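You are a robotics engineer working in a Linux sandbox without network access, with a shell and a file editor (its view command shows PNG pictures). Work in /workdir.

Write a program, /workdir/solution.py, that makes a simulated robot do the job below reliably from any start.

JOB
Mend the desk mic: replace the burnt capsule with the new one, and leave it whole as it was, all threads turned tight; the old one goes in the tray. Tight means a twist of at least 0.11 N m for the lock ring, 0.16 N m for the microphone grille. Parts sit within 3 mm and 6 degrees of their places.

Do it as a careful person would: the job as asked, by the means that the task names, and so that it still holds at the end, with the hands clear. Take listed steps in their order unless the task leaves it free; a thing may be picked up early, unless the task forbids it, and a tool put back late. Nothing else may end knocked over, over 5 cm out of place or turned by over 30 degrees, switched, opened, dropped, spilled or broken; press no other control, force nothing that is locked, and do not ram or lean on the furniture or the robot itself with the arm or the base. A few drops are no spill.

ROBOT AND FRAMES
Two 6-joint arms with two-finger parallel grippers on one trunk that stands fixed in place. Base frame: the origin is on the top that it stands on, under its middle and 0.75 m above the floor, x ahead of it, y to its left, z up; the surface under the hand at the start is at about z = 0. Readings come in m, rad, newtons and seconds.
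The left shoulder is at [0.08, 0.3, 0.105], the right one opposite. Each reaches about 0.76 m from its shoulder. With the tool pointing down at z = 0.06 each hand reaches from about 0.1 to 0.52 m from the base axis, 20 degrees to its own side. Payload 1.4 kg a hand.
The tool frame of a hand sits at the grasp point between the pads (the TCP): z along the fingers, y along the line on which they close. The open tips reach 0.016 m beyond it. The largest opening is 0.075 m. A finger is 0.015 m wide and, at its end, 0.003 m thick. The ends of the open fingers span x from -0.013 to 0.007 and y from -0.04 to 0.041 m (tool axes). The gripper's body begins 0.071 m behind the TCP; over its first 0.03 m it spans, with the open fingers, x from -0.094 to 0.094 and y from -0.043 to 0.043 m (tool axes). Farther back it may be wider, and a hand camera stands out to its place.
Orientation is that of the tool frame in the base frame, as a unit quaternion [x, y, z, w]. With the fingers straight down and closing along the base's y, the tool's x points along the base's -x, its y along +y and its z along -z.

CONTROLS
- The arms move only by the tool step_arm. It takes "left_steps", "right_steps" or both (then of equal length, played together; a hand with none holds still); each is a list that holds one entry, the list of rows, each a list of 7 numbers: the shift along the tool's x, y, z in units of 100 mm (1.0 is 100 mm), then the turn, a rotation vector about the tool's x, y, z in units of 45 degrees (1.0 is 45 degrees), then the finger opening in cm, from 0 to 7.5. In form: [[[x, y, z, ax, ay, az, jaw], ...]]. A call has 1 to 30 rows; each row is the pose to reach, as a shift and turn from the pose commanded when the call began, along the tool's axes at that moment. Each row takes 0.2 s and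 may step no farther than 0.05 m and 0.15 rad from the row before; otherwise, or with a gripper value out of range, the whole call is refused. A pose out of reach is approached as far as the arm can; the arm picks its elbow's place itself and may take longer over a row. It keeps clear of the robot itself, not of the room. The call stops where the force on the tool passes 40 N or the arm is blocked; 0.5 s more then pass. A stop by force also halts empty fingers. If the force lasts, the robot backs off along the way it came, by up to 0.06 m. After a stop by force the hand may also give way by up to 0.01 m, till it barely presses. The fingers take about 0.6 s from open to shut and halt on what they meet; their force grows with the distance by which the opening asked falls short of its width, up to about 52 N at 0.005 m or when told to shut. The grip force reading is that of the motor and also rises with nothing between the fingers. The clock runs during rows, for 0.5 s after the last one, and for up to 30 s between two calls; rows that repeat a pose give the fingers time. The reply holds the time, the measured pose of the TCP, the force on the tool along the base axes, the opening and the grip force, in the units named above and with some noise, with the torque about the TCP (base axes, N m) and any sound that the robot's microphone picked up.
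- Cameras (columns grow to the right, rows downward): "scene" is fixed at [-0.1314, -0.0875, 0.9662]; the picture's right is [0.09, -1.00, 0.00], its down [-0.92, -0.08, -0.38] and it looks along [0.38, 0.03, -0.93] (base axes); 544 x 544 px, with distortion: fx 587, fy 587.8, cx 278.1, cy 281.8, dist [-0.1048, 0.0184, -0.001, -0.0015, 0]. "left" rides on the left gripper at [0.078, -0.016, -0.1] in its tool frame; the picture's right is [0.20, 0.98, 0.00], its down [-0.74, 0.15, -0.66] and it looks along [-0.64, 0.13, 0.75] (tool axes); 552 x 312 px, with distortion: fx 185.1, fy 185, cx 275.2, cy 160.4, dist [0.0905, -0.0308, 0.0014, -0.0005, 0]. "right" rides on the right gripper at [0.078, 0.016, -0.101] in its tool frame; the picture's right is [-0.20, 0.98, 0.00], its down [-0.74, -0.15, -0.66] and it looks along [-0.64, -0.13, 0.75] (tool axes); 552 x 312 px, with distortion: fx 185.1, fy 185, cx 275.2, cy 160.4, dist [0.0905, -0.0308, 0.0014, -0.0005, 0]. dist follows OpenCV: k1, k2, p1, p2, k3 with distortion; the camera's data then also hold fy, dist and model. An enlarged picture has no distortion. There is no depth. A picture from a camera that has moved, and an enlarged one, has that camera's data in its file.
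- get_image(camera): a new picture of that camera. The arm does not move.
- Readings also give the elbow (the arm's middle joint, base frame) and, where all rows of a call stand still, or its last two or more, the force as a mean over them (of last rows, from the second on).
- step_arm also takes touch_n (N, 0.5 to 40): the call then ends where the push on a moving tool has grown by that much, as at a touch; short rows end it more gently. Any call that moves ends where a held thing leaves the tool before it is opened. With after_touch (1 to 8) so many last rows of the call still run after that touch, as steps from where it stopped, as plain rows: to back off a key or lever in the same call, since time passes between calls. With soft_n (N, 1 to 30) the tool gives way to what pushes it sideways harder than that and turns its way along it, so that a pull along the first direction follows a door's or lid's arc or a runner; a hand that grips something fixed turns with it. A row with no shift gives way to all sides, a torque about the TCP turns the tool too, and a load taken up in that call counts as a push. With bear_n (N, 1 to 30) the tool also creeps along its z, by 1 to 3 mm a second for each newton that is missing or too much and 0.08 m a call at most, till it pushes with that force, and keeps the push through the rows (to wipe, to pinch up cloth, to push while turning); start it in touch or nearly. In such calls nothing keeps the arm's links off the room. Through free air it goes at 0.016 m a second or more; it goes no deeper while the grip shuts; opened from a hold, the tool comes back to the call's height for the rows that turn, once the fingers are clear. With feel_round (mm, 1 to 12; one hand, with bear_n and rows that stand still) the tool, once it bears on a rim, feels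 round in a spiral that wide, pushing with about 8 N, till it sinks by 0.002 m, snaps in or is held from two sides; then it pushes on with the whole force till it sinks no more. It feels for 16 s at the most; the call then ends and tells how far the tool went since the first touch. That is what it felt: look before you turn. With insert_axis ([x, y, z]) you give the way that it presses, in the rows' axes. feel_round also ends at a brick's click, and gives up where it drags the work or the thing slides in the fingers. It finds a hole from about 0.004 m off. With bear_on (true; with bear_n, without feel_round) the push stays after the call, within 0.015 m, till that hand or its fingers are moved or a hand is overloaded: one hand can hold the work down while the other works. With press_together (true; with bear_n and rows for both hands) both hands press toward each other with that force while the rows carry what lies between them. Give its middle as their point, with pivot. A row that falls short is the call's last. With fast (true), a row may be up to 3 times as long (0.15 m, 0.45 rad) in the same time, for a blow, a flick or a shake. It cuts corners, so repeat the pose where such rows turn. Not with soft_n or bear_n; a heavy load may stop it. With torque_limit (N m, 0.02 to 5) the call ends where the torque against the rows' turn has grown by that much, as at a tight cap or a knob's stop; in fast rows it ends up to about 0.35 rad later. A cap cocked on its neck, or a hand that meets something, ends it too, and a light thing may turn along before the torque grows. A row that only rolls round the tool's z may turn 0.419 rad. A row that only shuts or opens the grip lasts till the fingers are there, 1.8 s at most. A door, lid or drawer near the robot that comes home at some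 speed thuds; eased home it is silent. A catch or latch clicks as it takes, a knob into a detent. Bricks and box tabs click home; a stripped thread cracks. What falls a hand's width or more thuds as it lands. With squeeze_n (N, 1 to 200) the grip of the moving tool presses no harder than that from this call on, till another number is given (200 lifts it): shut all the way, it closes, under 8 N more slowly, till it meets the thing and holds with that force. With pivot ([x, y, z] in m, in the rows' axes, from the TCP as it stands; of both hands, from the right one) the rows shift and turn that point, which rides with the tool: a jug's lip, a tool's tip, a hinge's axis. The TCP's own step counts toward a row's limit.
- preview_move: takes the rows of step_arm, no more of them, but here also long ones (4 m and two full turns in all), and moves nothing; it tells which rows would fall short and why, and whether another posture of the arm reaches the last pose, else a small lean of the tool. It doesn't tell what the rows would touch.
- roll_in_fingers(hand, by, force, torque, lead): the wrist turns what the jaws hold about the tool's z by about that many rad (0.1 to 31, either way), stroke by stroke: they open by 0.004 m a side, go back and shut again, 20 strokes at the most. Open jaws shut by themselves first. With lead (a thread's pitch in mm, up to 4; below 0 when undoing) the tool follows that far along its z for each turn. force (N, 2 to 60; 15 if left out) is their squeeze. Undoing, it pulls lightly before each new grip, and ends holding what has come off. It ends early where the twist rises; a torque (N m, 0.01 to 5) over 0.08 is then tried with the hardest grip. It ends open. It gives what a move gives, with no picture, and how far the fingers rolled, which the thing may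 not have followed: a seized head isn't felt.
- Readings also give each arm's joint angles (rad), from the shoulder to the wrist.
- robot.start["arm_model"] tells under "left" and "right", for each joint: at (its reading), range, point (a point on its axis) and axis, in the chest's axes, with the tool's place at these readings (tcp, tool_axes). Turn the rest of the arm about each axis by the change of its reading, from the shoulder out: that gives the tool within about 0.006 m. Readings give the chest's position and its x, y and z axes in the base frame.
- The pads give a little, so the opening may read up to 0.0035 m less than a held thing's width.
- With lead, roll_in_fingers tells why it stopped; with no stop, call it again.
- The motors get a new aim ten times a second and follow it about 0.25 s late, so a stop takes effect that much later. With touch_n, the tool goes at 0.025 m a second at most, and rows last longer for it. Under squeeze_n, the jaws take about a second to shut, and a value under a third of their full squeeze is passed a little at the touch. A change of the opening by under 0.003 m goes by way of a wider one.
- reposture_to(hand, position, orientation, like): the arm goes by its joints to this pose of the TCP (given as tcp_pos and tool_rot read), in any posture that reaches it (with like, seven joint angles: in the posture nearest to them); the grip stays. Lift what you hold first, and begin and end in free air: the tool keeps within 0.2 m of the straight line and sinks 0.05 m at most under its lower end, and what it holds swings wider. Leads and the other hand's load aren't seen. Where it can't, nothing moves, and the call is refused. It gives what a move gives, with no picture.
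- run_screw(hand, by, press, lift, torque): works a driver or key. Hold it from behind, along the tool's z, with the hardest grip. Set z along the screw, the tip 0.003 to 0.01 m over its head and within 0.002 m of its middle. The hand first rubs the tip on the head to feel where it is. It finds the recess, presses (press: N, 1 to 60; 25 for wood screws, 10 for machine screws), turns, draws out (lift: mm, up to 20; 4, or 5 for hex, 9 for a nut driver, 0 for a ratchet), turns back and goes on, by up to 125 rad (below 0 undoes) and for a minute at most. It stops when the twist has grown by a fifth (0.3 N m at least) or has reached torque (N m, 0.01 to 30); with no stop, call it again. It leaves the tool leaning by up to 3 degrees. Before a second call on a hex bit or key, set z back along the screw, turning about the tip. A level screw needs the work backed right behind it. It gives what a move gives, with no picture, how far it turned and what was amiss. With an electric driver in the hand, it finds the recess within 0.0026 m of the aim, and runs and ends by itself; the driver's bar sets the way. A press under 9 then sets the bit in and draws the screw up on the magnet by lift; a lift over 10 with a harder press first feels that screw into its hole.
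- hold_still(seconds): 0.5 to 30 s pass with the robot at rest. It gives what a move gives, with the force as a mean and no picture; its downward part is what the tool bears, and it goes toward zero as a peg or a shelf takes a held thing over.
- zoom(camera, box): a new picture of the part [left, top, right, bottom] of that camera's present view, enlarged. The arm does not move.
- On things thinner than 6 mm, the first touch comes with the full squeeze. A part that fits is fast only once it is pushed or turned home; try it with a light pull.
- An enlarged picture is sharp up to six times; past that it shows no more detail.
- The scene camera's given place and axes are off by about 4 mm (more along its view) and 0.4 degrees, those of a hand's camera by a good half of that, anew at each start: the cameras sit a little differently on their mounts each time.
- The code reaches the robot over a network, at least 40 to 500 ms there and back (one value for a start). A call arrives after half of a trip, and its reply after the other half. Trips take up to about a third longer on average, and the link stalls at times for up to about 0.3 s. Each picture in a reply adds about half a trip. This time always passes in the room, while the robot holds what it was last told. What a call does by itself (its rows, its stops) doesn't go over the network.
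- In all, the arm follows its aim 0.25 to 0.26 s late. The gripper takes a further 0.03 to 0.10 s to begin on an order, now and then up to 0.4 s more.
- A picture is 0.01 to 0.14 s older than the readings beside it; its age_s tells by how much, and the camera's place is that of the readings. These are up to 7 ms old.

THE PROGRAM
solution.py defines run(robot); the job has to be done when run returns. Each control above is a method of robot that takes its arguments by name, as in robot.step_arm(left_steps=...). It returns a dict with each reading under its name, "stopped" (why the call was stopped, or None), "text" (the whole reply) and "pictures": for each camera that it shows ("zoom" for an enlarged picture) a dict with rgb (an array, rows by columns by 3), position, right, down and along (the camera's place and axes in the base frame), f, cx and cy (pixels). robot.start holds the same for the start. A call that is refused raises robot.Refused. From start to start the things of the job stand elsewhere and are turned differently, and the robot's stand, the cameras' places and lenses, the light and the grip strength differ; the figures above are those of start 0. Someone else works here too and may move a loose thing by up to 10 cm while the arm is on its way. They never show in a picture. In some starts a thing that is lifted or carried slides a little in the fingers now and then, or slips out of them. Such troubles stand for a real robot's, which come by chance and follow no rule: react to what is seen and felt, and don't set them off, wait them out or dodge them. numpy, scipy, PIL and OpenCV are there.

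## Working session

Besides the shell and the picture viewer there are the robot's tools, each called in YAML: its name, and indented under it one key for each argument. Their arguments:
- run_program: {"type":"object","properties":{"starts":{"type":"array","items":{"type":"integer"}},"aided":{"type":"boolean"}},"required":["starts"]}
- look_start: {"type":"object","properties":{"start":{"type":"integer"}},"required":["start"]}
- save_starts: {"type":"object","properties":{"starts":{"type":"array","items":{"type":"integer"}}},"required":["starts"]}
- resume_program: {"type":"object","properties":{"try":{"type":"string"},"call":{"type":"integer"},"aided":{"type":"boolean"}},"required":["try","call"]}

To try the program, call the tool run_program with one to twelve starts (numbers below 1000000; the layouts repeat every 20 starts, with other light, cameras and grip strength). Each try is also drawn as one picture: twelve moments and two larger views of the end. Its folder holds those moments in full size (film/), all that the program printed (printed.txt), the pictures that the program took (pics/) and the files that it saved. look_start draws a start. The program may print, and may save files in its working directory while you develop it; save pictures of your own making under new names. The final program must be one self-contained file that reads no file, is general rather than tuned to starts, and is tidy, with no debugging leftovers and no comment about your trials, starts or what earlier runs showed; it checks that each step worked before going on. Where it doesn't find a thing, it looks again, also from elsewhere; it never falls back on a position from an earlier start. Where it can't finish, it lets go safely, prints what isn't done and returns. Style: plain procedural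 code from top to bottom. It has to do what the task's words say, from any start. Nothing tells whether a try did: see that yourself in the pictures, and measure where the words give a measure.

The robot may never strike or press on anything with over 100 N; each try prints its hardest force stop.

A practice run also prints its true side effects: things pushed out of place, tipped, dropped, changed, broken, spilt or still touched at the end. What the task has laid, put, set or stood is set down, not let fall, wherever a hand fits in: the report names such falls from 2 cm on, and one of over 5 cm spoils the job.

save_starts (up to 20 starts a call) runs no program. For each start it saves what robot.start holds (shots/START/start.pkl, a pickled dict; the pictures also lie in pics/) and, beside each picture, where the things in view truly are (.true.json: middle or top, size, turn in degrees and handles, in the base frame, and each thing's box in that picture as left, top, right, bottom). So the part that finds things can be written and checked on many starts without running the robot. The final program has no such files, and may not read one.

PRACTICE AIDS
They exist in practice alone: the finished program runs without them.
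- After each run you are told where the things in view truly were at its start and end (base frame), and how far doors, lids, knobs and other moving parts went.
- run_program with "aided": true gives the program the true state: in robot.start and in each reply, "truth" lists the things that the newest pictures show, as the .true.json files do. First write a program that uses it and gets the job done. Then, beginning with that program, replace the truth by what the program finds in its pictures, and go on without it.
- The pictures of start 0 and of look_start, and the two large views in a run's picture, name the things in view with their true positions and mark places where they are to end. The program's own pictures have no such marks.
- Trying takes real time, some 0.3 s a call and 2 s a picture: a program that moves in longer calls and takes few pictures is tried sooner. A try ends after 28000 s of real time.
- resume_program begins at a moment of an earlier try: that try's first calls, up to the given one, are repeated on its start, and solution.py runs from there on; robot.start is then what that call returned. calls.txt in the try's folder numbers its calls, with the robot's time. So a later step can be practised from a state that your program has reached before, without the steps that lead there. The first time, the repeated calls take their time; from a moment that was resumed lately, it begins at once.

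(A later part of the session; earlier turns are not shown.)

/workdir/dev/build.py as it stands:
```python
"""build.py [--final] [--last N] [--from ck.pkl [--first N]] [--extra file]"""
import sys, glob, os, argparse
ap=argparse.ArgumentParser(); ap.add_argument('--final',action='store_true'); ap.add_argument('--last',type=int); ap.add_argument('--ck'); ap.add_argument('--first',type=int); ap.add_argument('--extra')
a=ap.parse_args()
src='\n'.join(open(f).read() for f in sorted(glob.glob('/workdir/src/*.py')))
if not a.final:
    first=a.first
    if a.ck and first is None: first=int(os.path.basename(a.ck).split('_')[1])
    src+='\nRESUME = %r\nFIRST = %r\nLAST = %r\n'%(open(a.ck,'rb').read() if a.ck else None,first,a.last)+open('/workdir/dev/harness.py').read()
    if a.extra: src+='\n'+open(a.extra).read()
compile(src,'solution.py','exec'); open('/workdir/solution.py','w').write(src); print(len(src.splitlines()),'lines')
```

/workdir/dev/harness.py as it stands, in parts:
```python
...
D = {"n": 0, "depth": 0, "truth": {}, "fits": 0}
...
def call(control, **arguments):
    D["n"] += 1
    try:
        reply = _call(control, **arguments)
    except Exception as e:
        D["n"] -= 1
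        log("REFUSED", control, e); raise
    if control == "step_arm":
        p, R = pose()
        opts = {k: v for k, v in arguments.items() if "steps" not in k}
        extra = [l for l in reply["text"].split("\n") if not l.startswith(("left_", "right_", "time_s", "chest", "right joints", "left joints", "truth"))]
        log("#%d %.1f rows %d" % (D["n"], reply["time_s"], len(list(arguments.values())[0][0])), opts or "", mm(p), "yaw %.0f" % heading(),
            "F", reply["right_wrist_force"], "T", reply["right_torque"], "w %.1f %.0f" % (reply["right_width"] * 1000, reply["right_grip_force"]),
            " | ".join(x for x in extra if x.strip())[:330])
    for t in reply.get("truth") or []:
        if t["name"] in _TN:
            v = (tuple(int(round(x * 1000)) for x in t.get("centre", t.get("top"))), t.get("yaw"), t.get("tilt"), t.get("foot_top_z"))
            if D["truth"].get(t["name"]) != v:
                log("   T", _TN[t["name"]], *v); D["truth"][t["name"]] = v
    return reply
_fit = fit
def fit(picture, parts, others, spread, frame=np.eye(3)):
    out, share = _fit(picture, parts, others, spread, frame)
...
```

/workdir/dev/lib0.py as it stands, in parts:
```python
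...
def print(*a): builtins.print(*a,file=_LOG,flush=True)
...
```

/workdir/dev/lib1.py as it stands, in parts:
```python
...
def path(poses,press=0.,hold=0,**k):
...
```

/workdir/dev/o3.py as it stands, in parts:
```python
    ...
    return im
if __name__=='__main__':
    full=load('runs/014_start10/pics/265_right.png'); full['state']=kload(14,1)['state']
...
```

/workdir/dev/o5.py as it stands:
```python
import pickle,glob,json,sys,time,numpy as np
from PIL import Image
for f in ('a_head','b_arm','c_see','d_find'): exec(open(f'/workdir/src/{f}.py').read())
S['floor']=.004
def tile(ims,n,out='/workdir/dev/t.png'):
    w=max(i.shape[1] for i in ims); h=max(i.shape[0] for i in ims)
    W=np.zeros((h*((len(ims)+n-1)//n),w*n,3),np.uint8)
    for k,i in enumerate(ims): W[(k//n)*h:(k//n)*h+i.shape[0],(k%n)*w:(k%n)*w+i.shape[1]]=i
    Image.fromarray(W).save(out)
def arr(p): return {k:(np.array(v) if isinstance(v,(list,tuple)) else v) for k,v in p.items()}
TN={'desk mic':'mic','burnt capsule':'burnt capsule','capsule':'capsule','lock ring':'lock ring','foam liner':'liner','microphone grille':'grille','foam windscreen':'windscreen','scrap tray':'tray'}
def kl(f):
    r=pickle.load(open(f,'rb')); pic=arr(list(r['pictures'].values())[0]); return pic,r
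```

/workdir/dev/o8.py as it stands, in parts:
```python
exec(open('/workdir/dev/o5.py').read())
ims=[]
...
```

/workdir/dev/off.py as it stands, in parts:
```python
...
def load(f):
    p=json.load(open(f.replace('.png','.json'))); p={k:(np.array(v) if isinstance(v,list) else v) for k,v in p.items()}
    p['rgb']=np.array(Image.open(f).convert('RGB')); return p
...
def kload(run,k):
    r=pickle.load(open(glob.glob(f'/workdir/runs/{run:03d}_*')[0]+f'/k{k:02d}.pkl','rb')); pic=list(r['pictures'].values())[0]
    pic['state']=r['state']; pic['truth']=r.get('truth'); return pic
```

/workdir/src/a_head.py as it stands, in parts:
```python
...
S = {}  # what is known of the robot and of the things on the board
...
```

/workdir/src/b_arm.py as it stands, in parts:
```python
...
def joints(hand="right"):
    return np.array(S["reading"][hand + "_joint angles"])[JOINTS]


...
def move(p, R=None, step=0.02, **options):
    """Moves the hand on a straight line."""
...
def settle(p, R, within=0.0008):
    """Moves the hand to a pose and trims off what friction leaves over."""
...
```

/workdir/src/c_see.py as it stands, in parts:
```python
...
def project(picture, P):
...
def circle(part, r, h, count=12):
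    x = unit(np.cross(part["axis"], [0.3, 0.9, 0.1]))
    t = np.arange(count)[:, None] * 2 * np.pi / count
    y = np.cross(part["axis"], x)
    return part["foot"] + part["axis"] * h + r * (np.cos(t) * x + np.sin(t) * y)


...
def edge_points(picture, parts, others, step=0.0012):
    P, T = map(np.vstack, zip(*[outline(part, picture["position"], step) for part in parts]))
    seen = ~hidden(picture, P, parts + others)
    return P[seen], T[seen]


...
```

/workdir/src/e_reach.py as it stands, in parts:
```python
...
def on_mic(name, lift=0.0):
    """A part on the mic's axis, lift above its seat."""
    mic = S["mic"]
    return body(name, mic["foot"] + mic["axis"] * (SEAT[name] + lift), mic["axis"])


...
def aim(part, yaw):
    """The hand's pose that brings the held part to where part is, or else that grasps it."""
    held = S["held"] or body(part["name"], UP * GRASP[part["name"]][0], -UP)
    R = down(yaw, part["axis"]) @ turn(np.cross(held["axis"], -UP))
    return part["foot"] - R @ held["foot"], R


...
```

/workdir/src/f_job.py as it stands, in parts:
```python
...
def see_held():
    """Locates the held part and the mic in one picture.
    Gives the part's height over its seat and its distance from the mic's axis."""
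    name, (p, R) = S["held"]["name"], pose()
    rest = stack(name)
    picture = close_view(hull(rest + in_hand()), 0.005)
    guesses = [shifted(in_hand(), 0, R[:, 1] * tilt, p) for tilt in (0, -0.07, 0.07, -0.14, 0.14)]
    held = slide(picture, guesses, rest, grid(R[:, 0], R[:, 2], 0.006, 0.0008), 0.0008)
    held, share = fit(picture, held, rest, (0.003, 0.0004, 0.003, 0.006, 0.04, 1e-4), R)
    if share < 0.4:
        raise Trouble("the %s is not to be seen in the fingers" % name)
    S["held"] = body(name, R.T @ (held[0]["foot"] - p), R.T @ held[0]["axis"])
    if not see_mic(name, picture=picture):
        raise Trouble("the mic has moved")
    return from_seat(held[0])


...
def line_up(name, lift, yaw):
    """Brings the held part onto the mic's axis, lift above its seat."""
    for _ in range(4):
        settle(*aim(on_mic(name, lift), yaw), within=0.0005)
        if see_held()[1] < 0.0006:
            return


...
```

```bash
cd /workdir; cut -c1-250 runs/016_start0/log.txt; grep -v '^ *#' runs/016_start11/log.txt | cut -c1-200
```

```text
#1 2.5 rows 9  [ 309.3 -294.9  123.3] yaw -0 F [0.1, -1.0, 0.4] T [-0.02, -0.02, 0.01] w 75.0 0 
   T capsule (267, -239, 23) 43.0 0 [0.006, 0.04]
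   T wind (231, -85, 123) -90.0 0 [0.096, 0.149]
   T tray (231, 177, 10) -90.0 None None
   T mic (231, -85, 51) -90.0 0 [0.006, 0.096]
>> level ()
 << measure_mount True
 << spot (0.8413, (mic[239. -81.   5.], burnt capsule[239. -81.  83.], lock ring[239. -81.  88.], liner[239. -81. 100.], grille[239. -81.  79.], windscreen[239. -81.  95.]))
 #3 6.9 rows 6  [ 310.5 -295.1  190.8] yaw -0 F [-1.3, -0.4, -1.9] T [0.02, -0.02, -0.02] w 75.0 0 
 #4 9.6 rows 10  [234.5 -77.9 193.9] yaw 51 F [0.0, 0.6, 0.7] T [0.08, -0.04, -0.02] w 75.0 0 
 fit#5 ['mic', 'burnt', 'lock ', 'liner', 'grill', 'winds'] share 0.88 [228.9 -58.1   3.9] axis [-1.3 -3.4] moved [ 1.9 -0.4 -1.3]
 #6 14.5 rows 8  [217.9 -87.8 179.7] yaw 109 F [1.1, 2.4, 1.5] T [-0.02, -0.04, -0.07] w 75.0 0 
 fit#7 ['mic', 'burnt', 'lock ', 'liner', 'grill', 'winds'] share 0.86 [218.2 -81.5   5.7] axis [-0.5 -0.2] moved [ 0.4 -0.4  0.9]
 #8 17.5 rows 8  [215.3 -83.6 184.1] yaw 164 F [1.6, 2.2, 2.2] T [0.03, 0.03, 0.01] w 75.0 0 
 fit#9 ['mic', 'burnt', 'lock ', 'liner', 'grill', 'winds'] share 0.90 [217.4 -83.9   6.9] axis [-0.5 -0.2] moved [0.8 0.2 1.5]
 #10 23.5 rows 23  [216.  -82.4 182.3] yaw -1 F [1.2, 0.8, 0.2] T [-0.03, 0.0, 0.04] w 75.0 0 
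 fit#11 ['mic', 'burnt', 'lock ', 'liner', 'grill', 'winds'] share 0.90 [216.8 -83.9   6.8] axis [ 0.2 -0.2] moved [-0.2 -0.1  1. ]
 #12 26.6 rows 8  [214.  -84.9 183.5] yaw -56 F [0.6, -0.4, -0.2] T [0.06, -0.03, 0.0] w 75.0 0 
 fit#13 ['mic', 'burnt', 'lock ', 'liner', 'grill', 'winds'] share 0.97 [215.8 -84.9   6.5] axis [ 0.2 -0.1] moved [0.1 0.5 0.2]
>> survey ()
 #14 29.4 rows 7  [215.7 -85.2 179.3] yaw -10 F [-1.6, -3.0, -1.8] T [0.0, -0.01, -0.05] w 75.0 0 
 << spot (0.7245, (capsule[ 249.  -239.     6.3]))
== checkpoint 00 15 zero [ 4.   0.9 -0.2] mount [ 79.3  17.  -99.8] far 0.322 floor 0.0063
>>>> remove windscreen
>> take_off (windscreen)
 #16 31.0 rows 1  [215.6 -85.3 179.8] yaw -10 F [-0.9, -1.2, -1.2] T [-0.01, 0.02, -0.02] w 75.0 0 
 #17 33.5 rows 9  [217.9 -84.4 178.4] yaw 54 F [-1.8, -2.9, -1.2] T [0.05, -0.04, -0.08] w 75.0 0 
 fit#18 ['mic', 'burnt', 'lock ', 'liner', 'grill', 'winds'] share 0.90 [214.5 -85.7   5.6] axis [0.3 0.3] moved [-0.6  0.  -0.7]
 #19 35.3 rows 3  [213.6 -85.5 172.4] yaw 55 F [0.1, 1.9, 0.5] T [-0.04, -0.01, 0.0] w 75.0 0 
 #20 36.6 rows 3  [216.7 -85.2 173.2] yaw 54 F [-0.6, -1.4, -1.4] T [-0.02, 0.01, 0.03] w 75.0 0 
 #21 37.9 rows 3  [213.8 -83.4 173.2] yaw 54 F [-0.4, -1.2, -1.7] T [0.05, -0.01, 0.0] w 75.0 0 
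 #22 39.1 rows 3  [217.  -86.3 173.3] yaw 54 F [-0.8, -0.9, -0.3] T [0.03, -0.03, -0.02] w 75.0 0 
 #23 42.6 rows 14 {'touch_n': 6} [214.7 -84.4 120.6] yaw 54 F [1.2, 0.2, 0.6] T [-0.02, 0.04, 0.03] w 75.0 0 
 #24 43.9 rows 3  [215.2 -85.5 118.1] yaw 54 F [1.8, 2.6, 1.0] T [-0.06, -0.01, -0.03] w 75.0 0 
 #25 45.1 rows 3  [214.4 -85.  119.4] yaw 54 F [0.9, 1.5, -0.5] T [-0.01, 0.01, 0.03] w 75.0 0 
    T grille (231, -85, 111) -90.0 0 [0.08, 0.142]
 fit#26 ['mic', 'burnt', 'lock ', 'liner', 'grill'] share 0.90 [216.1 -84.4   6.9] axis [-0. -0.] moved [ 0.2 -0.2  1.3]
 #27 47.0 rows 3  [216.7 -84.6 120.3] yaw 54 F [0.4, 0.5, 0.2] T [-0.06, 0.04, 0.02] w 75.0 0 
 fit#28 ['mic', 'burnt', 'lock ', 'liner', 'grill'] share 0.87 [217.2 -85.2   6.8] axis [0. 0.] moved [ 0.1  0.3 -0.1]
 #29 49.7 rows 1 {'squeeze_n': 14} [218.  -83.5 121.5] yaw 54 F [0.7, 0.9, 0.1] T [0.03, 0.0, 0.0] w 57.3 13 
    T wind (231, -84, 123) -90.0 0 [0.096, 0.15]
 #30 52.6 rows 11  [218.6 -82.8 174.7] yaw 54 F [-1.2, -2.0, -0.7] T [0.04, -0.08, 0.0] w 57.3 14 
    T wind (233, -83, 177) -90.0 1 [0.15, 0.204]
 fit#31 ['winds'] share 0.84 [218.4 -82.6 152.6] axis [-1.8 -2.8] moved [-0.8 -1.   1.4]
 fit#31 ['mic', 'burnt', 'lock ', 'liner', 'grill'] share 0.89 [215.2 -86.    6.4] axis [ 0.1 -0. ] moved [ 0.   0.1 -0.4]
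 << see_held (0.05616, 0.004638) [ 0.3  0.1 22.1] [2.3 0.1]
#32 55.9 rows 9  [216.3 -86.4 178.9] yaw -10 F [0.2, 0.1, -0.6] T [0.05, -0.05, -0.01] w 57.3 13 
   T wind (230, -85, 181) -154.0 0 [0.154, 0.208]
<< free_spot (windscreen[242.   40.    6.3], 31.84)
>> set_down (windscreen[242.   40.    6.3], 31.84)
 #34 58.3 rows 7  [239.2  40.4 179.2] yaw 31 F [-3.1, -4.7, -2.6] T [0.04, -0.05, -0.07] w 57.3 13 
    T wind (254, 38, 181) -113.0 8 [0.151, 0.212]
 #35 60.4 rows 7  [242.4  34.4  60.4] yaw 32 F [-0.8, -0.6, 0.0] T [-0.06, 0.02, -0.01] w 57.3 13 
    T wind (256, 34, 63) -112.0 3 [0.034, 0.092]
 #36 63.0 rows 14 {'touch_n': 4} [240.8  36.   32.4] yaw 32 F [0.0, 0.1, 0.1] T [-0.02, 0.01, -0.02] w 57.3 13 stopped in row 9 (right hand): the force on the tool changed by as much as was asked; the commanded pose now lies on the row's line, as far
    T wind (256, 34, 34) -112.0 3 [0.006, 0.063]
 #37 64.0 rows 1  [240.7  36.6  32.3] yaw 32 F [0.3, 0.3, -0.4] T [-0.03, 0.01, 0.03] w 75.0 0 
    T wind (255, 34, 33) -112.0 0 [0.006, 0.059]
 #38 66.3 rows 8  [240.1  38.9  90.1] yaw 32 F [-0.4, -1.4, -1.1] T [0.05, -0.05, 0.02] w 75.0 0 
 fit#39 ['winds'] share 1.00 [238.5  33.7   7.7] axis [-0.2  0. ] moved [ 1.   0.6 -2.7]
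#40 69.0 rows 8  [241.9  43.1 178. ] yaw 32 F [3.1, 3.7, 1.9] T [0.02, -0.04, 0.08] w 75.0 0 
#41 72.8 rows 15  [ 276.  -327.1  189.9] yaw 0 F [-1.2, 0.5, -2.8] T [0.04, -0.05, 0.01] w 75.0 0 
== checkpoint end 41 zero [ 4.   0.9 -0.2] mount [ 79.3  17.  -99.8] far 0.322 floor 0.0063
   T capsule (189, -385, 23) -135.0 0 [0.006, 0.04]
   T wind (231, -185, 123) -90.0 0 [0.096, 0.149]
   T grille (231, -185, 111) -90.0 0 [0.08, 0.142]
   T tray (231, 77, 10) -90.0 None None
   T mic (231, -185, 51) -90.0 0 [0.006, 0.096]
>> level ()
 << measure_mount True
 << spot (0.83, (mic[ 232. -182.    5.], burnt capsule[ 232. -182.   83.], lock ring[ 232. -182.   88.], liner[ 232. -182.  100.], grille[ 232. -182.   79.], windscreen[ 232. -182.   95.]))
 fit#5 ['mic', 'burnt', 'lock ', 'liner', 'grill', 'winds'] share 0.96 [ 229.  -198.9    4.7] axis [1.4 1.8] moved [-2.  -1.9 -0.3]
 fit#7 ['mic', 'burnt', 'lock ', 'liner', 'grill', 'winds'] share 0.96 [ 239.1 -186.     3.8] axis [-0.1 -0.3] moved [ 0.1 -0.2  0.2]
 fit#9 ['mic', 'burnt', 'lock ', 'liner', 'grill', 'winds'] share 0.98 [ 240.4 -189.     4.9] axis [ 0.1 -0.3] moved [-0.2  0.2  1. ]
 fit#11 ['mic', 'burnt', 'lock ', 'liner', 'grill', 'winds'] share 0.94 [ 239.4 -189.5    3.3] axis [0.3 0.6] moved [-0.2 -0.3 -0.9]
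 fit#13 ['mic', 'burnt', 'lock ', 'liner', 'grill', 'winds'] share 0.97 [ 239.5 -188.9    2.5] axis [0.6 0.4] moved [-1.3 -0.6 -1.3]
>> survey ()
 << spot (0.7772, (capsule[ 195.  -388.     3.6]))
== checkpoint 00 15 zero [-2.2 -1.1 -3.1] mount [  76.9   16.8 -100.7] far 0.346 floor 0.0036
>>>> remove windscreen
>> take_off (windscreen)
 fit#18 ['mic', 'burnt', 'lock ', 'liner', 'grill', 'winds'] share 0.96 [ 240.6 -186.6    3.4] axis [0.1 0.1] moved [-0.4  0.1 -0.2]
 fit#26 ['mic', 'burnt', 'lock ', 'liner', 'grill'] share 0.90 [ 239.7 -185.6    4.7] axis [0.3 0.2] moved [-0.9 -0.1  1.2]
 fit#29 ['mic', 'burnt', 'lock ', 'liner', 'grill'] share 0.93 [ 239.7 -185.7    4.3] axis [0.  0.2] moved [-0.4 -0.4 -0.4]
    T wind (230, -185, 176) -90.0 2 [0.148, 0.204]
 fit#32 ['winds'] share 0.86 [ 240.8 -184.9  147.9] axis [-3.  -1.7] moved [ 0.  -0.1  0.3]
 fit#32 ['mic', 'burnt', 'lock ', 'liner', 'grill'] share 0.94 [ 240.6 -185.6    4. ] axis [-0.2 -0.1] moved [-0.1 -0.  -0.3]
 << see_held (0.05391, 0.001041) [ 0.7 -0.1 24.3] [1.1 0. ]
   T wind (228, -185, 182) -90.0 4 [0.153, 0.211]
   T wind (229, -184, 183) -132.0 4 [0.154, 0.213]
<< free_spot (windscreen[ 262.  -304.     3.6], -1.134)
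>> set_down (windscreen[ 262.  -304.     3.6], -1.134)
    T wind (251, -304, 183) -124.0 5 [0.153, 0.212]
    T wind (251, -302, 63) -123.0 1 [0.036, 0.09]
    T wind (250, -305, 33) -124.0 0 [0.006, 0.06]
    T wind (250, -305, 33) -124.0 0 [0.006, 0.059]
 fit#41 ['winds'] share 1.00 [ 257.4 -306.     3.7] axis [0.1 0.6] moved [-0.   0.5  0. ]
== checkpoint end 43 zero [-2.2 -1.1 -3.1] mount [  76.9   16.8 -100.7] far 0.346 floor 0.0036
```

```bash
cd /workdir; python3 - <<'E'
s=open('src/f_job.py').read()
s=s.replace('''    for _ in range(4):
        settle(*aim(on_mic(name, lift), yaw), within=0.0005)
        if see_held()[1] < 0.0006:
            return
''','''    for above in (0.006, 0.003, 0, 0, 0, 0):
        move(*aim(on_mic(name, lift + above), yaw), step=0.008, lead=0.75)
        if see_held()[1] < 0.0007 and above < 0.005:
            return
''')
s=s.replace("(0.003, 0.0004, 0.003, 0.006, 0.04, 1e-4)","(0.003, 0.0004, 0.003, 0.006, 0.02, 1e-4)")
open('src/f_job.py','w').write(s)
s=open('dev/harness.py').read()
s=s.replace('''_fit = fit
''','''_play = play
_PL = open("play.pkl", "wb")
def play(aims, hand="right", **options):
    q0, t0, n0 = joints(hand), S["reading"]["time_s"], D["n"]
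    r = _play(aims, hand, **options)
    if hand == "right":
        pickle.dump(dict(aims=np.array(aims), q0=q0, q1=joints(), t0=t0, t1=S["reading"]["time_s"], n=D["n"], stopped=r, options=options, held=bool(S["held"]),
                         pos=S["reading"]["right_tcp_pos"], rot=S["reading"]["right_tool_rot"]), _PL); _PL.flush()
    return r
_fit = fit
''')
s=s.replace('''" | ".join(x for x in extra if x.strip())[:330])''','''" | ".join(x for x in extra if x.strip()).replace("the force on the tool changed by as much as was asked; the commanded pose now lies on the row's line, as far", "TOUCH")[:400])''')
open('dev/harness.py','w').write(s)
E
cat > dev/ov.py <<'E'
"""ov.py rundir n1 n2 ... : overlays of the fits made on the pictures of these calls"""
exec(open('/workdir/dev/o5.py').read())
def fits(d,n):
    out=[]
    for f in sorted(glob.glob(f'{d}/fit*_{n:04d}.pkl')):
        r=pickle.load(open(f,'rb')); r['picture']['rgb']=np.array(Image.open(glob.glob(f'{d}/pics/{n:03d}_*.png')[0]).convert('RGB')); out.append(r)
    return out
def draw(pic,groups,k=1):
    im=cv2.resize(pic['rgb'],None,fx=k,fy=k,interpolation=cv2.INTER_CUBIC)
    for (parts,others),c in zip(groups,[(0,255,0),(0,255,255),(255,0,255),(255,255,255)]*3):
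        P,T=edge_points(pic,parts,others,.002)
        for u in project(pic,P): cv2.circle(im,tuple(int(v) for v in np.round(((u+.5)*k-.5)*16).clip(-1e6,1e6)),12,c,-1,cv2.LINE_AA,4)
    return im
if __name__=='__main__':
    ims=[]
    for a in sys.argv[1:]:
        if not a.isdigit(): d=glob.glob('/workdir/runs/'+a)[0]; continue
        F=fits(d,int(a))
        if F: im=draw(F[0]['picture'],[(r['out'],r['others']) for r in F])
        else: im=np.array(Image.open(glob.glob(f'{d}/pics/{int(a):03d}_*.png')[0]).convert('RGB'))
        cv2.putText(im,os.path.basename(d)+' #'+a+' '+' '.join('%.2f'%r['share'] for r in F),(3,12),0,.4,(255,255,0)) if (os:=__import__('os')) else 0; ims.append(im)
    tile(ims,min(3,len(ims)))
E
python3 dev/ov.py 016_start0 5 26 31 016_start11 29 32 41; python3 dev/build.py
```

```text
1196 lines
Traceback (most recent call last):
  File "/workdir/dev/ov.py", line 18, in <module>
    F=fits(d,int(a))
  File "/workdir/dev/ov.py", line 6, in fits
    r=pickle.load(open(f,'rb')); r['picture']['rgb']=np.array(Image.open(glob.glob(f'{d}/pics/{n:03d}_*.png')[0]).convert('RGB')); out.append(r)
                                                                         ~~~~~~~~~~~~~~~~~~~~~~~~~~~~~~~~~~~~^^^
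IndexError: list index out of range
```

View /workdir/dev/t.png

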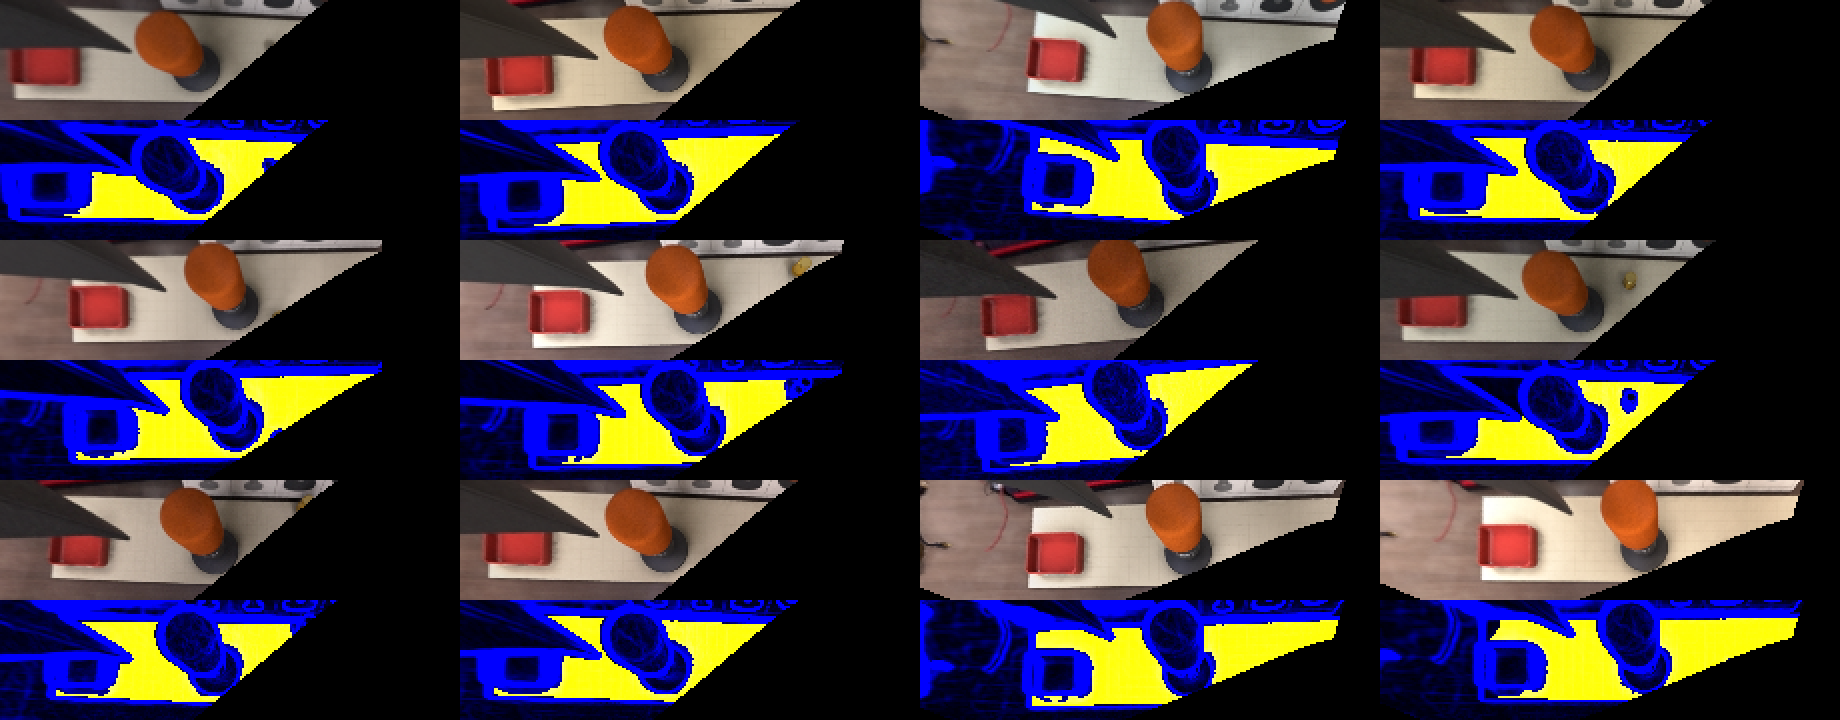

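run_program:
  starts: [0,11,2]
  aided: true

```text
start 0: the program ran to its end; ended at 64 s after 35 calls; force stops 0; side effects: mend screen is still touched; picture: runs/017_start0/film.png
truly, at the start (base frame, m): capsule middle [0.267, -0.239, 0.023], turned 43.0 degrees; foam windscreen middle [0.231, -0.085, 0.123], turned -90.0 degrees; scrap tray top [0.231, 0.177, 0.01], turned -90.0 degrees; caps lock key middle [0.403, 0.265, 0.026], slid to -0.0 (shut 0.0, open 0.004); tab key middle [0.421, 0.27, 0.027], slid to -0.0 (shut 0.0, open 0.004); left shift key middle [0.385, 0.258, 0.026], slid to -0.0 (shut 0.0, open 0.004); tilde key middle [0.44, 0.277, 0.028], slid to -0.0 (shut 0.0, open 0.004); left control key middle [0.365, 0.265, 0.025], slid to -0.0 (shut 0.0, open 0.004); q key middle [0.424, 0.246, 0.027], slid to -0.0 (shut 0.0, open 0.004); one key middle [0.442, 0.258, 0.028], slid to -0.0 (shut 0.0, open 0.004); a key middle [0.406, 0.239, 0.026], slid to -0.0 (shut 0.0, open 0.004); escape key middle [0.463, 0.28, 0.029], slid to -0.0 (shut 0.0, open 0.004); system key middle [0.367, 0.241, 0.025], slid to -0.0 (shut 0.0, open 0.004); small speaker middle [0.383, 0.312, 0.008], turned -104.0 degrees; red wire middle [0.363, 0.312, 0.012]; z key middle [0.388, 0.227, 0.025], slid to -0.0 (shut 0.0, open 0.004)
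truly, at the end (base frame, m): capsule middle [0.267, -0.239, 0.023], turned 43.0 degrees; foam windscreen middle [0.26, 0.053, 0.055], turned -82.0 degrees; microphone grille middle [0.231, -0.085, 0.111], turned -90.0 degrees; scrap tray top [0.231, 0.177, 0.01], turned -90.0 degrees; right alt key middle [0.388, 0.076, 0.025], slid to -0.0 (shut 0.0, open 0.004); function key middle [0.391, 0.053, 0.025], slid to -0.0 (shut 0.0, open 0.004); tray middle [0.231, 0.177, 0.016], turned -90.0 degrees; menu key middle [0.394, 0.029, 0.025], slid to -0.0 (shut 0.0, open 0.004); desk mic middle [0.231, -0.085, 0.051], turned -90.0 degrees; right control key middle [0.396, 0.006, 0.025], slid to -0.0 (shut 0.0, open 0.004); cream project board middle [0.251, -0.085, 0.003], turned -90.0 degrees; full stop key middle [0.407, 0.076, 0.025], slid to -0.0 (shut 0.0, open 0.004); slash key middle [0.409, 0.058, 0.025], slid to -0.0 (shut 0.0, open 0.004); comma key middle [0.405, 0.095, 0.025], slid to -0.0 (shut 0.0, open 0.004); space key middle [0.379, 0.147, 0.025], slid to -0.0 (shut 0.0, open 0.004); m key middle [0.402, 0.114, 0.025], slid to -0.0 (shut 0.0, open 0.004)
truly, parts that move: caps lock key slides from 0 (shut) to 4 (open) mm: -0 at the start, -0 to -0 on the way, -0 at the end; tab key slides from 0 (shut) to 4 (open) mm: -0 at the start, -0 to -0 on the way, -0 at the end; left shift key slides from 0 (shut) to 4 (open) mm: -0 at the start, -0 to -0 on the way, -0 at the end; tilde key slides from 0 (shut) to 4 (open) mm: -0 at the start, -0 to -0 on the way, -0 at the end; left control key slides from 0 (shut) to 4 (open) mm: -0 at the start, -0 to -0 on the way, -0 at the end; q key slides from 0 (shut) to 4 (open) mm: -0 at the start, -0 to -0 on the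 way, -0 at the end; one key slides from 0 (shut) to 4 (open) mm: -0 at the start, -0 to -0 on the way, -0 at the end; a key slides from 0 (shut) to 4 (open) mm: -0 at the start, -0 to -0 on the way, -0 at the end
t_down(*free_spot(name))
    ~~~~~~~~^^^^^^^^^^^^^^^^^^
  File "solution.py", line 1155, in g
    try: r = f(*a, **k)
             ~^^^^^^^^^
  File "solution.py", line 926, in set_down
    raise Trouble("the %s could not be set down" % name)
<run_path>.Trouble: the windscreen could not be set down

start 11: the program ran to its end; ended at 379 s after 202 calls; force stops 0; side effects: mend body is still touched; mend burnt is still touched; picture: runs/017_start11/film.png
truly, at the start (base frame, m): capsule middle [0.189, -0.385, 0.023], turned -135.0 degrees; foam windscreen middle [0.231, -0.185, 0.123], turned -90.0 degrees; microphone grille middle [0.231, -0.185, 0.111], turned -90.0 degrees; scrap tray top [0.231, 0.077, 0.01], turned -90.0 degrees; desk mic leaflet middle [0.433, -0.297, 0.115], turned -90.0 degrees; barrel plug middle [0.447, 0.322, 0.005], turned -80.0 degrees; speaker lead middle [0.425, 0.235, 0.002]; wooden plug middle [0.415, 0.225, 0.003], turned -90.0 degrees; small speaker middle [0.383, 0.212, 0.008], turned -104.0 degrees; red wire middle [0.363, 0.212, 0.012]; adapter cord middle [0.475, 0.253, 0.01]; tilde key middle [0.44, 0.177, 0.028], slid to -0.0 (shut 0.0, open 0.004); tab key middle [0.421, 0.17, 0.027], slid to -0.0 (shut 0.0, open 0.004); desk mic middle [0.231, -0.185, 0.051], turned -90.0 degrees; jack plug middle [0.39, 0.403, 0.005], turned -25.0 degrees; caps lock key middle [0.403, 0.165, 0.026], slid to -0.0 (shut 0.0, open 0.004)
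truly, at the end (base frame, m): capsule middle [0.189, -0.385, 0.023], turned -135.0 degrees; foam liner middle [0.249, -0.428, 0.019], turned -155.0 degrees; foam windscreen middle [0.252, -0.315, 0.033], turned -127.0 degrees; lock ring middle [0.197, -0.479, 0.012], turned -84.0 degrees; microphone grille middle [0.259, -0.062, 0.037], turned 40.0 degrees; burnt capsule middle [0.231, -0.185, 0.101], turned -90.0 degrees; scrap tray top [0.231, 0.077, 0.01], turned -90.0 degrees; desk mic middle [0.231, -0.185, 0.051], turned -88.0 degrees; cream project board middle [0.251, -0.185, 0.003], turned -90.0 degrees; mute box middle [0.251, 0.574, 0.014], turned -74.0 degrees; plush toy middle [0.281, 0.478, 0.021]; mute box lead middle [0.343, 0.617, 0.066]; right control key middle [0.396, -0.094, 0.025], slid to -0.0 (shut 0.0, open 0.004); white test notes sheet middle [0.296, 0.696, 0.052], its own corners [[0.19, 0.768, 0.056], [0.264, 0.574, 0.028], [0.403, 0.626, 0.036], [0.327, 0.816, 0.086]], 100% lying open; menu key middle [0.394, -0.071, 0.025], slid to -0.0 (shut 0.0, open 0.004); patch cable middle [0.307, 0.403, 0.003]
truly, parts that move: tilde key slides from 0 (shut) to 4 (open) mm: -0 at the start, -0 to -0 on the way, -0 at the end; tab key slides from 0 (shut) to 4 (open) mm: -0 at the start, -0 to -0 on the way, -0 at the end; caps lock key slides from 0 (shut) to 4 (open) mm: -0 at the start, -0 to -0 on the way, -0 at the end; mute button slides from 0 (shut) to 3 (open) mm: -0 at the start, -0 to -0 on the way, -0 at the end; right control key slides from 0 (shut) to 4 (open) mm: -0 at the start, -0 to -0 on the way, -0 at the end; menu key slides from 0 (shut) to 4 (open) mm: -0 at the start, -0 to -0 on the way, -0 at the end; function key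 slides from 0 (shut) to 4 (open) mm: -0 at the start, -0 to -0 on the way, -0 at the end; right shift key slides from 0 (shut) to 4 (open) mm: -0 at the start, -0 to -0 on the way, -0 at the end
c(name, 0, yaw)
    ~~~~~~~~~~~^^^^^^^^^^^^^^
  File "solution.py", line 847, in grip_on_mic
    shut(on_mic(name, lift))
    ~~~~^^^^^^^^^^^^^^^^^^^^
  File "solution.py", line 806, in shut
    raise Trouble("the fingers missed the " + name)
<run_path>.Trouble: the fingers missed the burnt capsule

start 2: the program ran to its end; ended at 386 s after 219 calls; force stops 0; side effects: mend burnt is still touched; picture: runs/017_start2/film.png
truly, at the start (base frame, m): capsule middle [0.303, -0.329, 0.023], turned 112.0 degrees; foam windscreen middle [0.231, -0.135, 0.123], turned -90.0 degrees; microphone grille middle [0.231, -0.135, 0.111], turned -90.0 degrees; scrap tray top [0.231, 0.127, 0.01], turned -90.0 degrees; red wire middle [0.363, 0.262, 0.012]; small speaker middle [0.383, 0.262, 0.008], turned -104.0 degrees; tab key middle [0.421, 0.22, 0.027], slid to -0.0 (shut 0.0, open 0.004); wooden plug middle [0.415, 0.275, 0.003], turned -90.0 degrees; tilde key middle [0.44, 0.227, 0.028], slid to -0.0 (shut 0.0, open 0.004); caps lock key middle [0.403, 0.215, 0.026], slid to -0.0 (shut 0.0, open 0.004); speaker lead middle [0.425, 0.285, 0.002]; left control key middle [0.365, 0.215, 0.025], slid to -0.0 (shut 0.0, open 0.004); left shift key middle [0.385, 0.208, 0.026], slid to -0.0 (shut 0.0, open 0.004); escape key middle [0.463, 0.23, 0.029], slid to -0.0 (shut 0.0, open 0.004); desk mic leaflet middle [0.433, -0.247, 0.115], turned -90.0 degrees; one key middle [0.442, 0.208, 0.028], slid to -0.0 (shut 0.0, open 0.004)
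truly, at the end (base frame, m): foam windscreen middle [0.246, -0.26, 0.033], turned -122.0 degrees; lock ring middle [0.253, -0.418, 0.012], turned -37.0 degrees; microphone grille middle [0.266, -0.016, 0.037], turned 10.0 degrees; burnt capsule middle [0.231, 0.127, 0.051], turned -65.0 degrees; scrap tray top [0.231, 0.127, 0.01], turned -90.0 degrees; tray middle [0.231, 0.127, 0.016], turned -90.0 degrees; left alt key middle [0.37, 0.168, 0.025], slid to -0.0 (shut 0.0, open 0.004); plush toy middle [0.281, 0.528, 0.021]; system key middle [0.367, 0.191, 0.025], slid to -0.0 (shut 0.0, open 0.004); space key middle [0.379, 0.097, 0.025], slid to -0.0 (shut 0.0, open 0.004); left control key middle [0.365, 0.215, 0.025], slid to -0.0 (shut 0.0, open 0.004); c key middle [0.393, 0.14, 0.025], slid to -0.0 (shut 0.0, open 0.004); x key middle [0.391, 0.158, 0.025], slid to -0.0 (shut 0.0, open 0.004); v key middle [0.395, 0.121, 0.025], slid to -0.0 (shut 0.0, open 0.004); z key middle [0.388, 0.177, 0.025], slid to -0.0 (shut 0.0, open 0.004); b key middle [0.398, 0.102, 0.025], slid to -0.0 (shut 0.0, open 0.004)
truly, parts that move: tab key slides from 0 (shut) to 4 (open) mm: -0 at the start, -0 to -0 on the way, -0 at the end; tilde key slides from 0 (shut) to 4 (open) mm: -0 at the start, -0 to -0 on the way, -0 at the end; caps lock key slides from 0 (shut) to 4 (open) mm: -0 at the start, -0 to -0 on the way, -0 at the end; left control key slides from 0 (shut) to 4 (open) mm: -0 at the start, -0 to -0 on the way, -0 at the end; left shift key slides from 0 (shut) to 4 (open) mm: -0 at the start, -0 to -0 on the way, -0 at the end; escape key slides from 0 (shut) to 4 (open) mm: -0 at the start, -0 to -0 on the way, -0 at the end; one key slides from 0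 (shut) to 4 (open) mm: -0 at the start, -0 to -0 on the way, -0 at the end; right control key slides from 0 (shut) to 4 (open) mm: -0 at the start, -0 to -0 on the way, -0 at the end
y(name, place["foot"] + tray - last), azimuth(tray))
  File "solution.py", line 1155, in g
    try: r = f(*a, **k)
             ~^^^^^^^^^
  File "solution.py", line 926, in set_down
    raise Trouble("the %s could not be set down" % name)
<run_path>.Trouble: the burnt capsule could not be set down
```

```bash
cd /workdir; ls runs/016_start0/pics | head; for s in 0 11 2; do echo == $s; grep -v 'File\|~~\|\^^' runs/017_start$s/log.txt | grep -B14 -m1 '!!' | cut -c1-260; done
```

```text
000_left.json
000_left.png
000_right.json
000_right.png
000_scene.json
000_scene.png
002_zoom.json
002_zoom.png
006_zoom.json
006_zoom.png
== 0
    T wind (232, -84, 178) -91.0 1 [0.151, 0.205]
 fit#30 ['winds'] share 0.90 [218.  -83.5 152.9] axis [-2.1 -3.2] moved [-0.8 -0.9  1.3]
 fit#30 ['mic', 'burnt', 'lock ', 'liner', 'grill'] share 0.87 [215.6 -86.7   6.2] axis [0.1 0. ] moved [-0.8 -0.6 -0.2]
 << see_held (0.05672, 0.003811) [ 0.2  0.1 22.2] [3.2 0.1]
#31 57.0 rows 9  [215.2 -87.2 177.8] yaw -9 F [0.4, -0.2, 1.0] T [0.06, 0.02, 0.05] w 57.3 13 
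   T wind (228, -86, 180) -154.0 0 [0.154, 0.207]
<< free_spot (windscreen[250.   64.    6.3], 62.44)
>> set_down (windscreen[250.   64.    6.3], 62.44)
 #33 60.2 rows 11  [251.5  68.8 182.3] yaw 62 F [-1.9, -4.6, -4.6] T [0.13, -0.11, -0.05] w 57.3 14 
    T wind (266, 66, 184) -82.0 13 [0.149, 0.218]
 #34 62.3 rows 7  [246.  53.  61.] yaw 63 F [-1.4, -1.1, 0.1] T [-0.04, 0.07, -0.01] w 57.3 14 
    T wind (260, 52, 63) -82.0 5 [0.033, 0.093]
 #35 63.6 rows 14 {'touch_n': 4} [245.3  52.6  54.1] yaw 63 F [-2.2, -3.0, -0.7] T [0.04, -0.04, -0.02] w 57.3 14 stopped in row 3 (right hand): TOUCH along as the tool got
    T wind (260, 53, 55) -82.0 6 [0.025, 0.086]
 !! set_down Trouble the windscreen could not be set down
== 11
== checkpoint 04 192 zero [-2.3 -1.1 -3.6] mount [  76.9   16.8 -100.7] far 0.346 floor 0.0035
>>>> remove burnt capsule
>> take_off (burnt capsule)
 #193 362.3 rows 1  [ 207.9 -483.5   47.1] yaw -82 F [-0.7, 0.5, -0.9] T [-0.03, -0.01, 0.01] w 45.6 0 
 #194 365.0 rows 9  [ 208.6 -483.4  145.3] yaw -82 F [-0.5, 2.2, -1.9] T [-0.04, -0.03, -0.05] w 45.6 0 
 #195 369.0 rows 16  [ 237.4 -185.2  145.6] yaw 32 F [-1.6, -2.1, -1.3] T [-0.01, 0.02, 0.0] w 45.6 0 
 fit#196 ['mic', 'burnt'] share 0.84 [ 240.6 -186.5    3.8] axis [0.1 0.2] moved [ 0.5  0.  -0.7]
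 #197 371.1 rows 3  [ 241.9 -186.8  140.6] yaw 32 F [-0.7, -0.1, -0.1] T [0.0, 0.01, -0.02] w 45.6 0 
 #198 372.4 rows 3  [ 241.2 -186.1  139.6] yaw 32 F [0.1, 0.2, 0.2] T [0.0, 0.01, 0.0] w 45.6 0 
 #199 374.6 rows 7 {'touch_n': 6} [ 241.4 -185.6  115.6] yaw 32 F [1.7, -0.4, 0.2] T [0.02, 0.01, -0.01] w 45.6 0 
 #200 376.0 rows 3  [ 241.4 -186.6  113.4] yaw 32 F [1.3, 0.2, 0.9] T [-0.01, 0.02, -0.02] w 45.6 0 
 fit#201 ['mic'] share 0.85 [ 241.1 -185.5    4.6] axis [0.1 0. ] moved [-0.7 -0.3  0.8]
 #202 378.9 rows 1 {'squeeze_n': 20} [ 240.  -186.8  111.5] yaw 32 F [-1.3, 1.1, 2.1] T [-0.06, -0.07, 0.04] w 25.7 16 
    T burnt (231, -185, 101) -90.0 0 [0.084, 0.118]
 !! take_off Trouble the fingers missed the burnt capsule
== 2
    T burnt (228, -135, 129) -142.0 1 [0.112, 0.147]
 << spot_tray [240.  128.    8.3]
 #214 380.3 rows 12  [232.2 109.8 141.5] yaw 67 F [0.0, 2.4, 1.8] T [-0.03, 0.01, 0.01] w 21.1 20 
    T burnt (224, 109, 123) -65.0 11 [0.103, 0.144]
 #215 381.7 rows 3  [231.7 110.1 141.5] yaw 67 F [0.2, -0.4, -0.1] T [0.0, 0.02, -0.09] w 21.1 20 
    T burnt (224, 109, 123) -65.0 11 [0.103, 0.143]
 << spot_tray [242.  134.    8.3]
 >> set_down (burnt capsule[237.3 122.9   8.3], 67.25)
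  #217 383.1 rows 2  [234.7 118.6 139.6] yaw 67 F [-2.0, -6.7, -3.1] T [0.08, 0.04, -0.03] w 21.1 20 
     T burnt (228, 118, 122) -64.0 12 [0.101, 0.142]
  #218 384.6 rows 4  [239.5 129.8  71.1] yaw 67 F [-1.4, -4.6, -0.9] T [0.03, 0.04, 0.0] w 21.1 21 
     T burnt (232, 128, 53) -65.0 5 [0.035, 0.072]
  #219 385.9 rows 13 {'touch_n': 4} [238.9 129.3  69.2] yaw 67 F [0.5, 0.4, 1.0] T [-0.02, 0.02, -0.01] w 21.1 20 stopped in row 2 (right hand): TOUCH along as the tool got
     T burnt (231, 127, 51) -65.0 4 [0.033, 0.069]
  !! set_down Trouble the burnt capsule could not be set down
```

```bash
cd /workdir; cat > dev/pl.py <<'E'
import pickle,sys,numpy as np
np.set_printoptions(precision=0,suppress=True,linewidth=220)
def load(d):
    f=open(d+'/play.pkl','rb'); L=[]
    while True:
        try: L.append(pickle.load(f))
        except EOFError: return L
if __name__=='__main__':
    L=load(sys.argv[1]); a,b=int(sys.argv[2]),int(sys.argv[3])
    for r in L:
        if a<=r['n']<=b:
            A=r['aims']; print(r['n'],'q1',r['q1']*1000,'dcmd',(A[-1]-A[0])*1000,'dq',(r['q1']-r['q0'])*1000,'lag0',(A[0]-r['q0'])*1000,'left',(A[-1]-r['q1'])*1000,'S' if r['stopped'] else '')
E
python3 dev/pl.py runs/017_start0 14 36; python3 dev/pl.py runs/017_start2 208 220; grep -h checkpoint runs/017_start2/log.txt | head -1; grep -h "#33 \|#32 " runs/017_start0/log.txt | cut -c1-600
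```

```text
14 q1 [ 801.   68. 1536. 1459. 1552.  983.] dcmd [  21.  140. -124.  -34.  -19. -792.] dq [  16.  110.  -99.  -28.   -7. -783.] lag0 [ 5. -8.  7.  7.  8.  6.] left [ 10.  21. -18.   1.  -4.  -3.] 
17 q1 [ 942.  173. 1421. 1475. 1557.    3.] dcmd [ 143.  101. -109.   34.   20. -977.] dq [ 141.  107. -115.   16.    5. -980.] lag0 [ 5.  9. -7. -7. -8. -6.] left [ 7.  3. -1. 11.  7. -3.] 
19 q1 [ 946.  171. 1456. 1464. 1555.    5.] dcmd [  0. -25.  48. -32. -19.   0.] dq [  4.  -2.  35. -11.  -2.   2.] lag0 [ 5.  9. -7.  7.  8. -6.] left [  1. -14.   6. -15.  -9.  -8.] 
20 q1 [ 937.  162. 1461. 1456. 1555.    2.] dcmd [-14.  -4.   0.  -7.   0.   0.] dq [-9. -9.  5. -8.  0. -3.] lag0 [ 5. -9.  7. -7. -8. -6.] left [ 0. -4.  2. -5. -8. -3.] 
21 q1 [ 949.  164. 1452. 1452. 1555.    9.] dcmd [ 14.  20. -19.   0.   0.  13.] dq [12.  2. -9. -4.  0.  7.] lag0 [-5. -9.  7. -7. -8. -6.] left [-3.  9. -3. -3. -8.  0.] 
22 q1 [ 937.  168. 1456. 1457. 1553.    2.] dcmd [-17.   1.  16.  17.   0. -16.] dq [-12.   4.   4.   5.  -2.  -7.] lag0 [ 5.  9. -7. -7. -8.  6.] left [ 0.  5.  5.  6. -6. -3.] 
23 q1 [ 944.  152. 1677. 1251. 1553.    5.] dcmd [  15.  -38.  233. -229.    0.   15.] dq [   7.  -16.  221. -206.    0.    3.] lag0 [-5.  9.  7.  7. -8. -6.] left [  3. -13.  19. -17.  -8.   6.] 
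24 q1 [ 939.  145. 1696. 1239. 1553.    9.] dcmd [-12.  -5.  12. -10.   0.   0.] dq [ -5.  -7.  19. -12.   0.   4.] lag0 [ 5. -9.  7. -7. -8.  6.] left [-2. -6. -0. -5. -8.  2.] 
25 q1 [ 944.  147. 1693. 1237. 1550.    3.] dcmd [ 13.  19. -20.  15.   0. -16.] dq [ 5.  2. -3. -2. -3. -6.] lag0 [-5. -9.  7. -7. -8.  6.] left [  3.   8. -11.  11.  -5.  -4.] 
26 q1 [ 941.  147. 1688. 1241. 1559.    5.] dcmd [-11.   0.  -4.   4.  19.  13.] dq [-3.  0. -5.  4.  9.  2.] lag0 [ 5.  9. -7.  7. -8. -6.] left [-3.  9. -6.  7.  2.  5.] 
29 q1 [ 935.  161. 1449. 1452. 1550.    7.] dcmd [   0.   20. -239.  220.  -19.    0.] dq [  -4.   14. -237.  213.   -9.   -2.] lag0 [-5.  9. -7.  7.  8.  6.] left [-1. 14. -9. 13. -2.  8.] 
31 q1 [ 808.   79. 1532. 1470. 1566.  976.] dcmd [-134. -106.  102.   12.   22.  976.] dq [-127.  -82.   83.   18.   16.  969.] lag0 [-5.  9. -7.  7. -8.  6.] left [-12. -16.  12.   1.  -2.  13.] 
33 q1 [1089.  635.  730. 1480. 1550.    9.] dcmd [ 291.  581. -812.   46.  -28. -983.] dq [ 281.  556. -802.   10.  -16. -967.] lag0 [-5. -8.  7.  7.  8.  6.] left [  5.  17.  -3.  43.  -4. -10.] 
34 q1 [1087.  813.  958. 1389. 1557.   -2.] dcmd [   0.  211.  172. -113.   19.   -3.] dq [ -2. 178. 228. -91.   7. -11.] lag0 [ 5.  8. -7.  7. -8. -6.] left [  7.  42. -63. -16.   4.   2.] 
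35 q1 [1087.  824.  969. 1379. 1555.    0.] dcmd [   0.   43.  140. -200.  -18.   18.] dq [  0.  11.  11. -10.  -2.   2.] lag0 [ 5.  8. -7. -7.  8. -6.] left [   5.   40.  123. -197.   -9.   10.] S
209 q1 [ 744.   59. 1700. 1401. 1560.  -23.] dcmd [  0.   0. -34.  33.   0.   0.] dq [  0.   0. -35.  36.   0.   0.] lag0 [-5.  9. -7.  7.  8. -6.] left [-5.  9. -6.  4.  8. -6.] 
210 q1 [ 613.  -12. 1766. 1400. 1560.  771.] dcmd [-130.  -86.   88.  -15.    0.  808.] dq [-131.  -71.   66.   -1.    0.  794.] lag0 [-5.  9. -7.  7.  8. -6.] left [-4. -7. 15. -7.  8.  8.] 
211 q1 [ 613.  -12. 1768. 1400. 1560.  771.] dcmd [0. 0. 0. 0. 0. 0.] dq [0. 0. 2. 0. 0. 0.] lag0 [-5. -8.  7. -7.  8.  6.] left [-5. -8.  5. -7.  8.  6.] 
214 q1 [1171.  764.  682. 1511. 1555.  -14.] dcmd [  570.   814. -1129.   131.     0.  -799.] dq [  558.   776. -1086.   111.    -5.  -785.] lag0 [-5. -8.  7. -7.  8.  6.] left [  7.  29. -36.  12.  13.  -8.] 
215 q1 [1173.  764.  682. 1511. 1557.  -14.] dcmd [0. 0. 0. 0. 0. 0.] dq [2. 0. 0. 0. 2. 0.] lag0 [ 5.  8. -7.  7.  8. -6.] left [ 3.  8. -7.  7.  6. -6.] 
217 q1 [1175.  812.  604. 1529. 1559.  -14.] dcmd [  0.  40. -64.   5.   4.  -2.] dq [  2.  48. -78.  18.   2.   0.] lag0 [ 5.  8. -7.  7.  8. -6.] left [ 3.  1.  7. -6.  9. -8.] 
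218 q1 [1176. 1021.  503. 1546. 1562.  -16.] dcmd [  0. 168. -14. -27.   0.   0.] dq [   1.  209. -101.   17.    3.   -2.] lag0 [ 5.  8. -7.  7.  8. -8.] left [  4. -33.  81. -37.   5.  -6.] 
219 q1 [1176. 1018.  517. 1539. 1560.  -16.] dcmd [ -11.   42.  152. -100.  -17.    0.] dq [ 0. -3. 14. -7. -2.  0.] lag0 [ 4.  8. -7. -7.  8. -6.] left [  -7.   54.  131. -100.   -7.   -6.] S
== checkpoint 00 15 zero [-1.3  0.6  0.9] mount [ 76.3  13.2 -97.9] far 0.342 floor 0.0043
 #33 60.2 rows 11  [251.5  68.8 182.3] yaw 62 F [-1.9, -4.6, -4.6] T [0.13, -0.11, -0.05] w 57.3 14 
```

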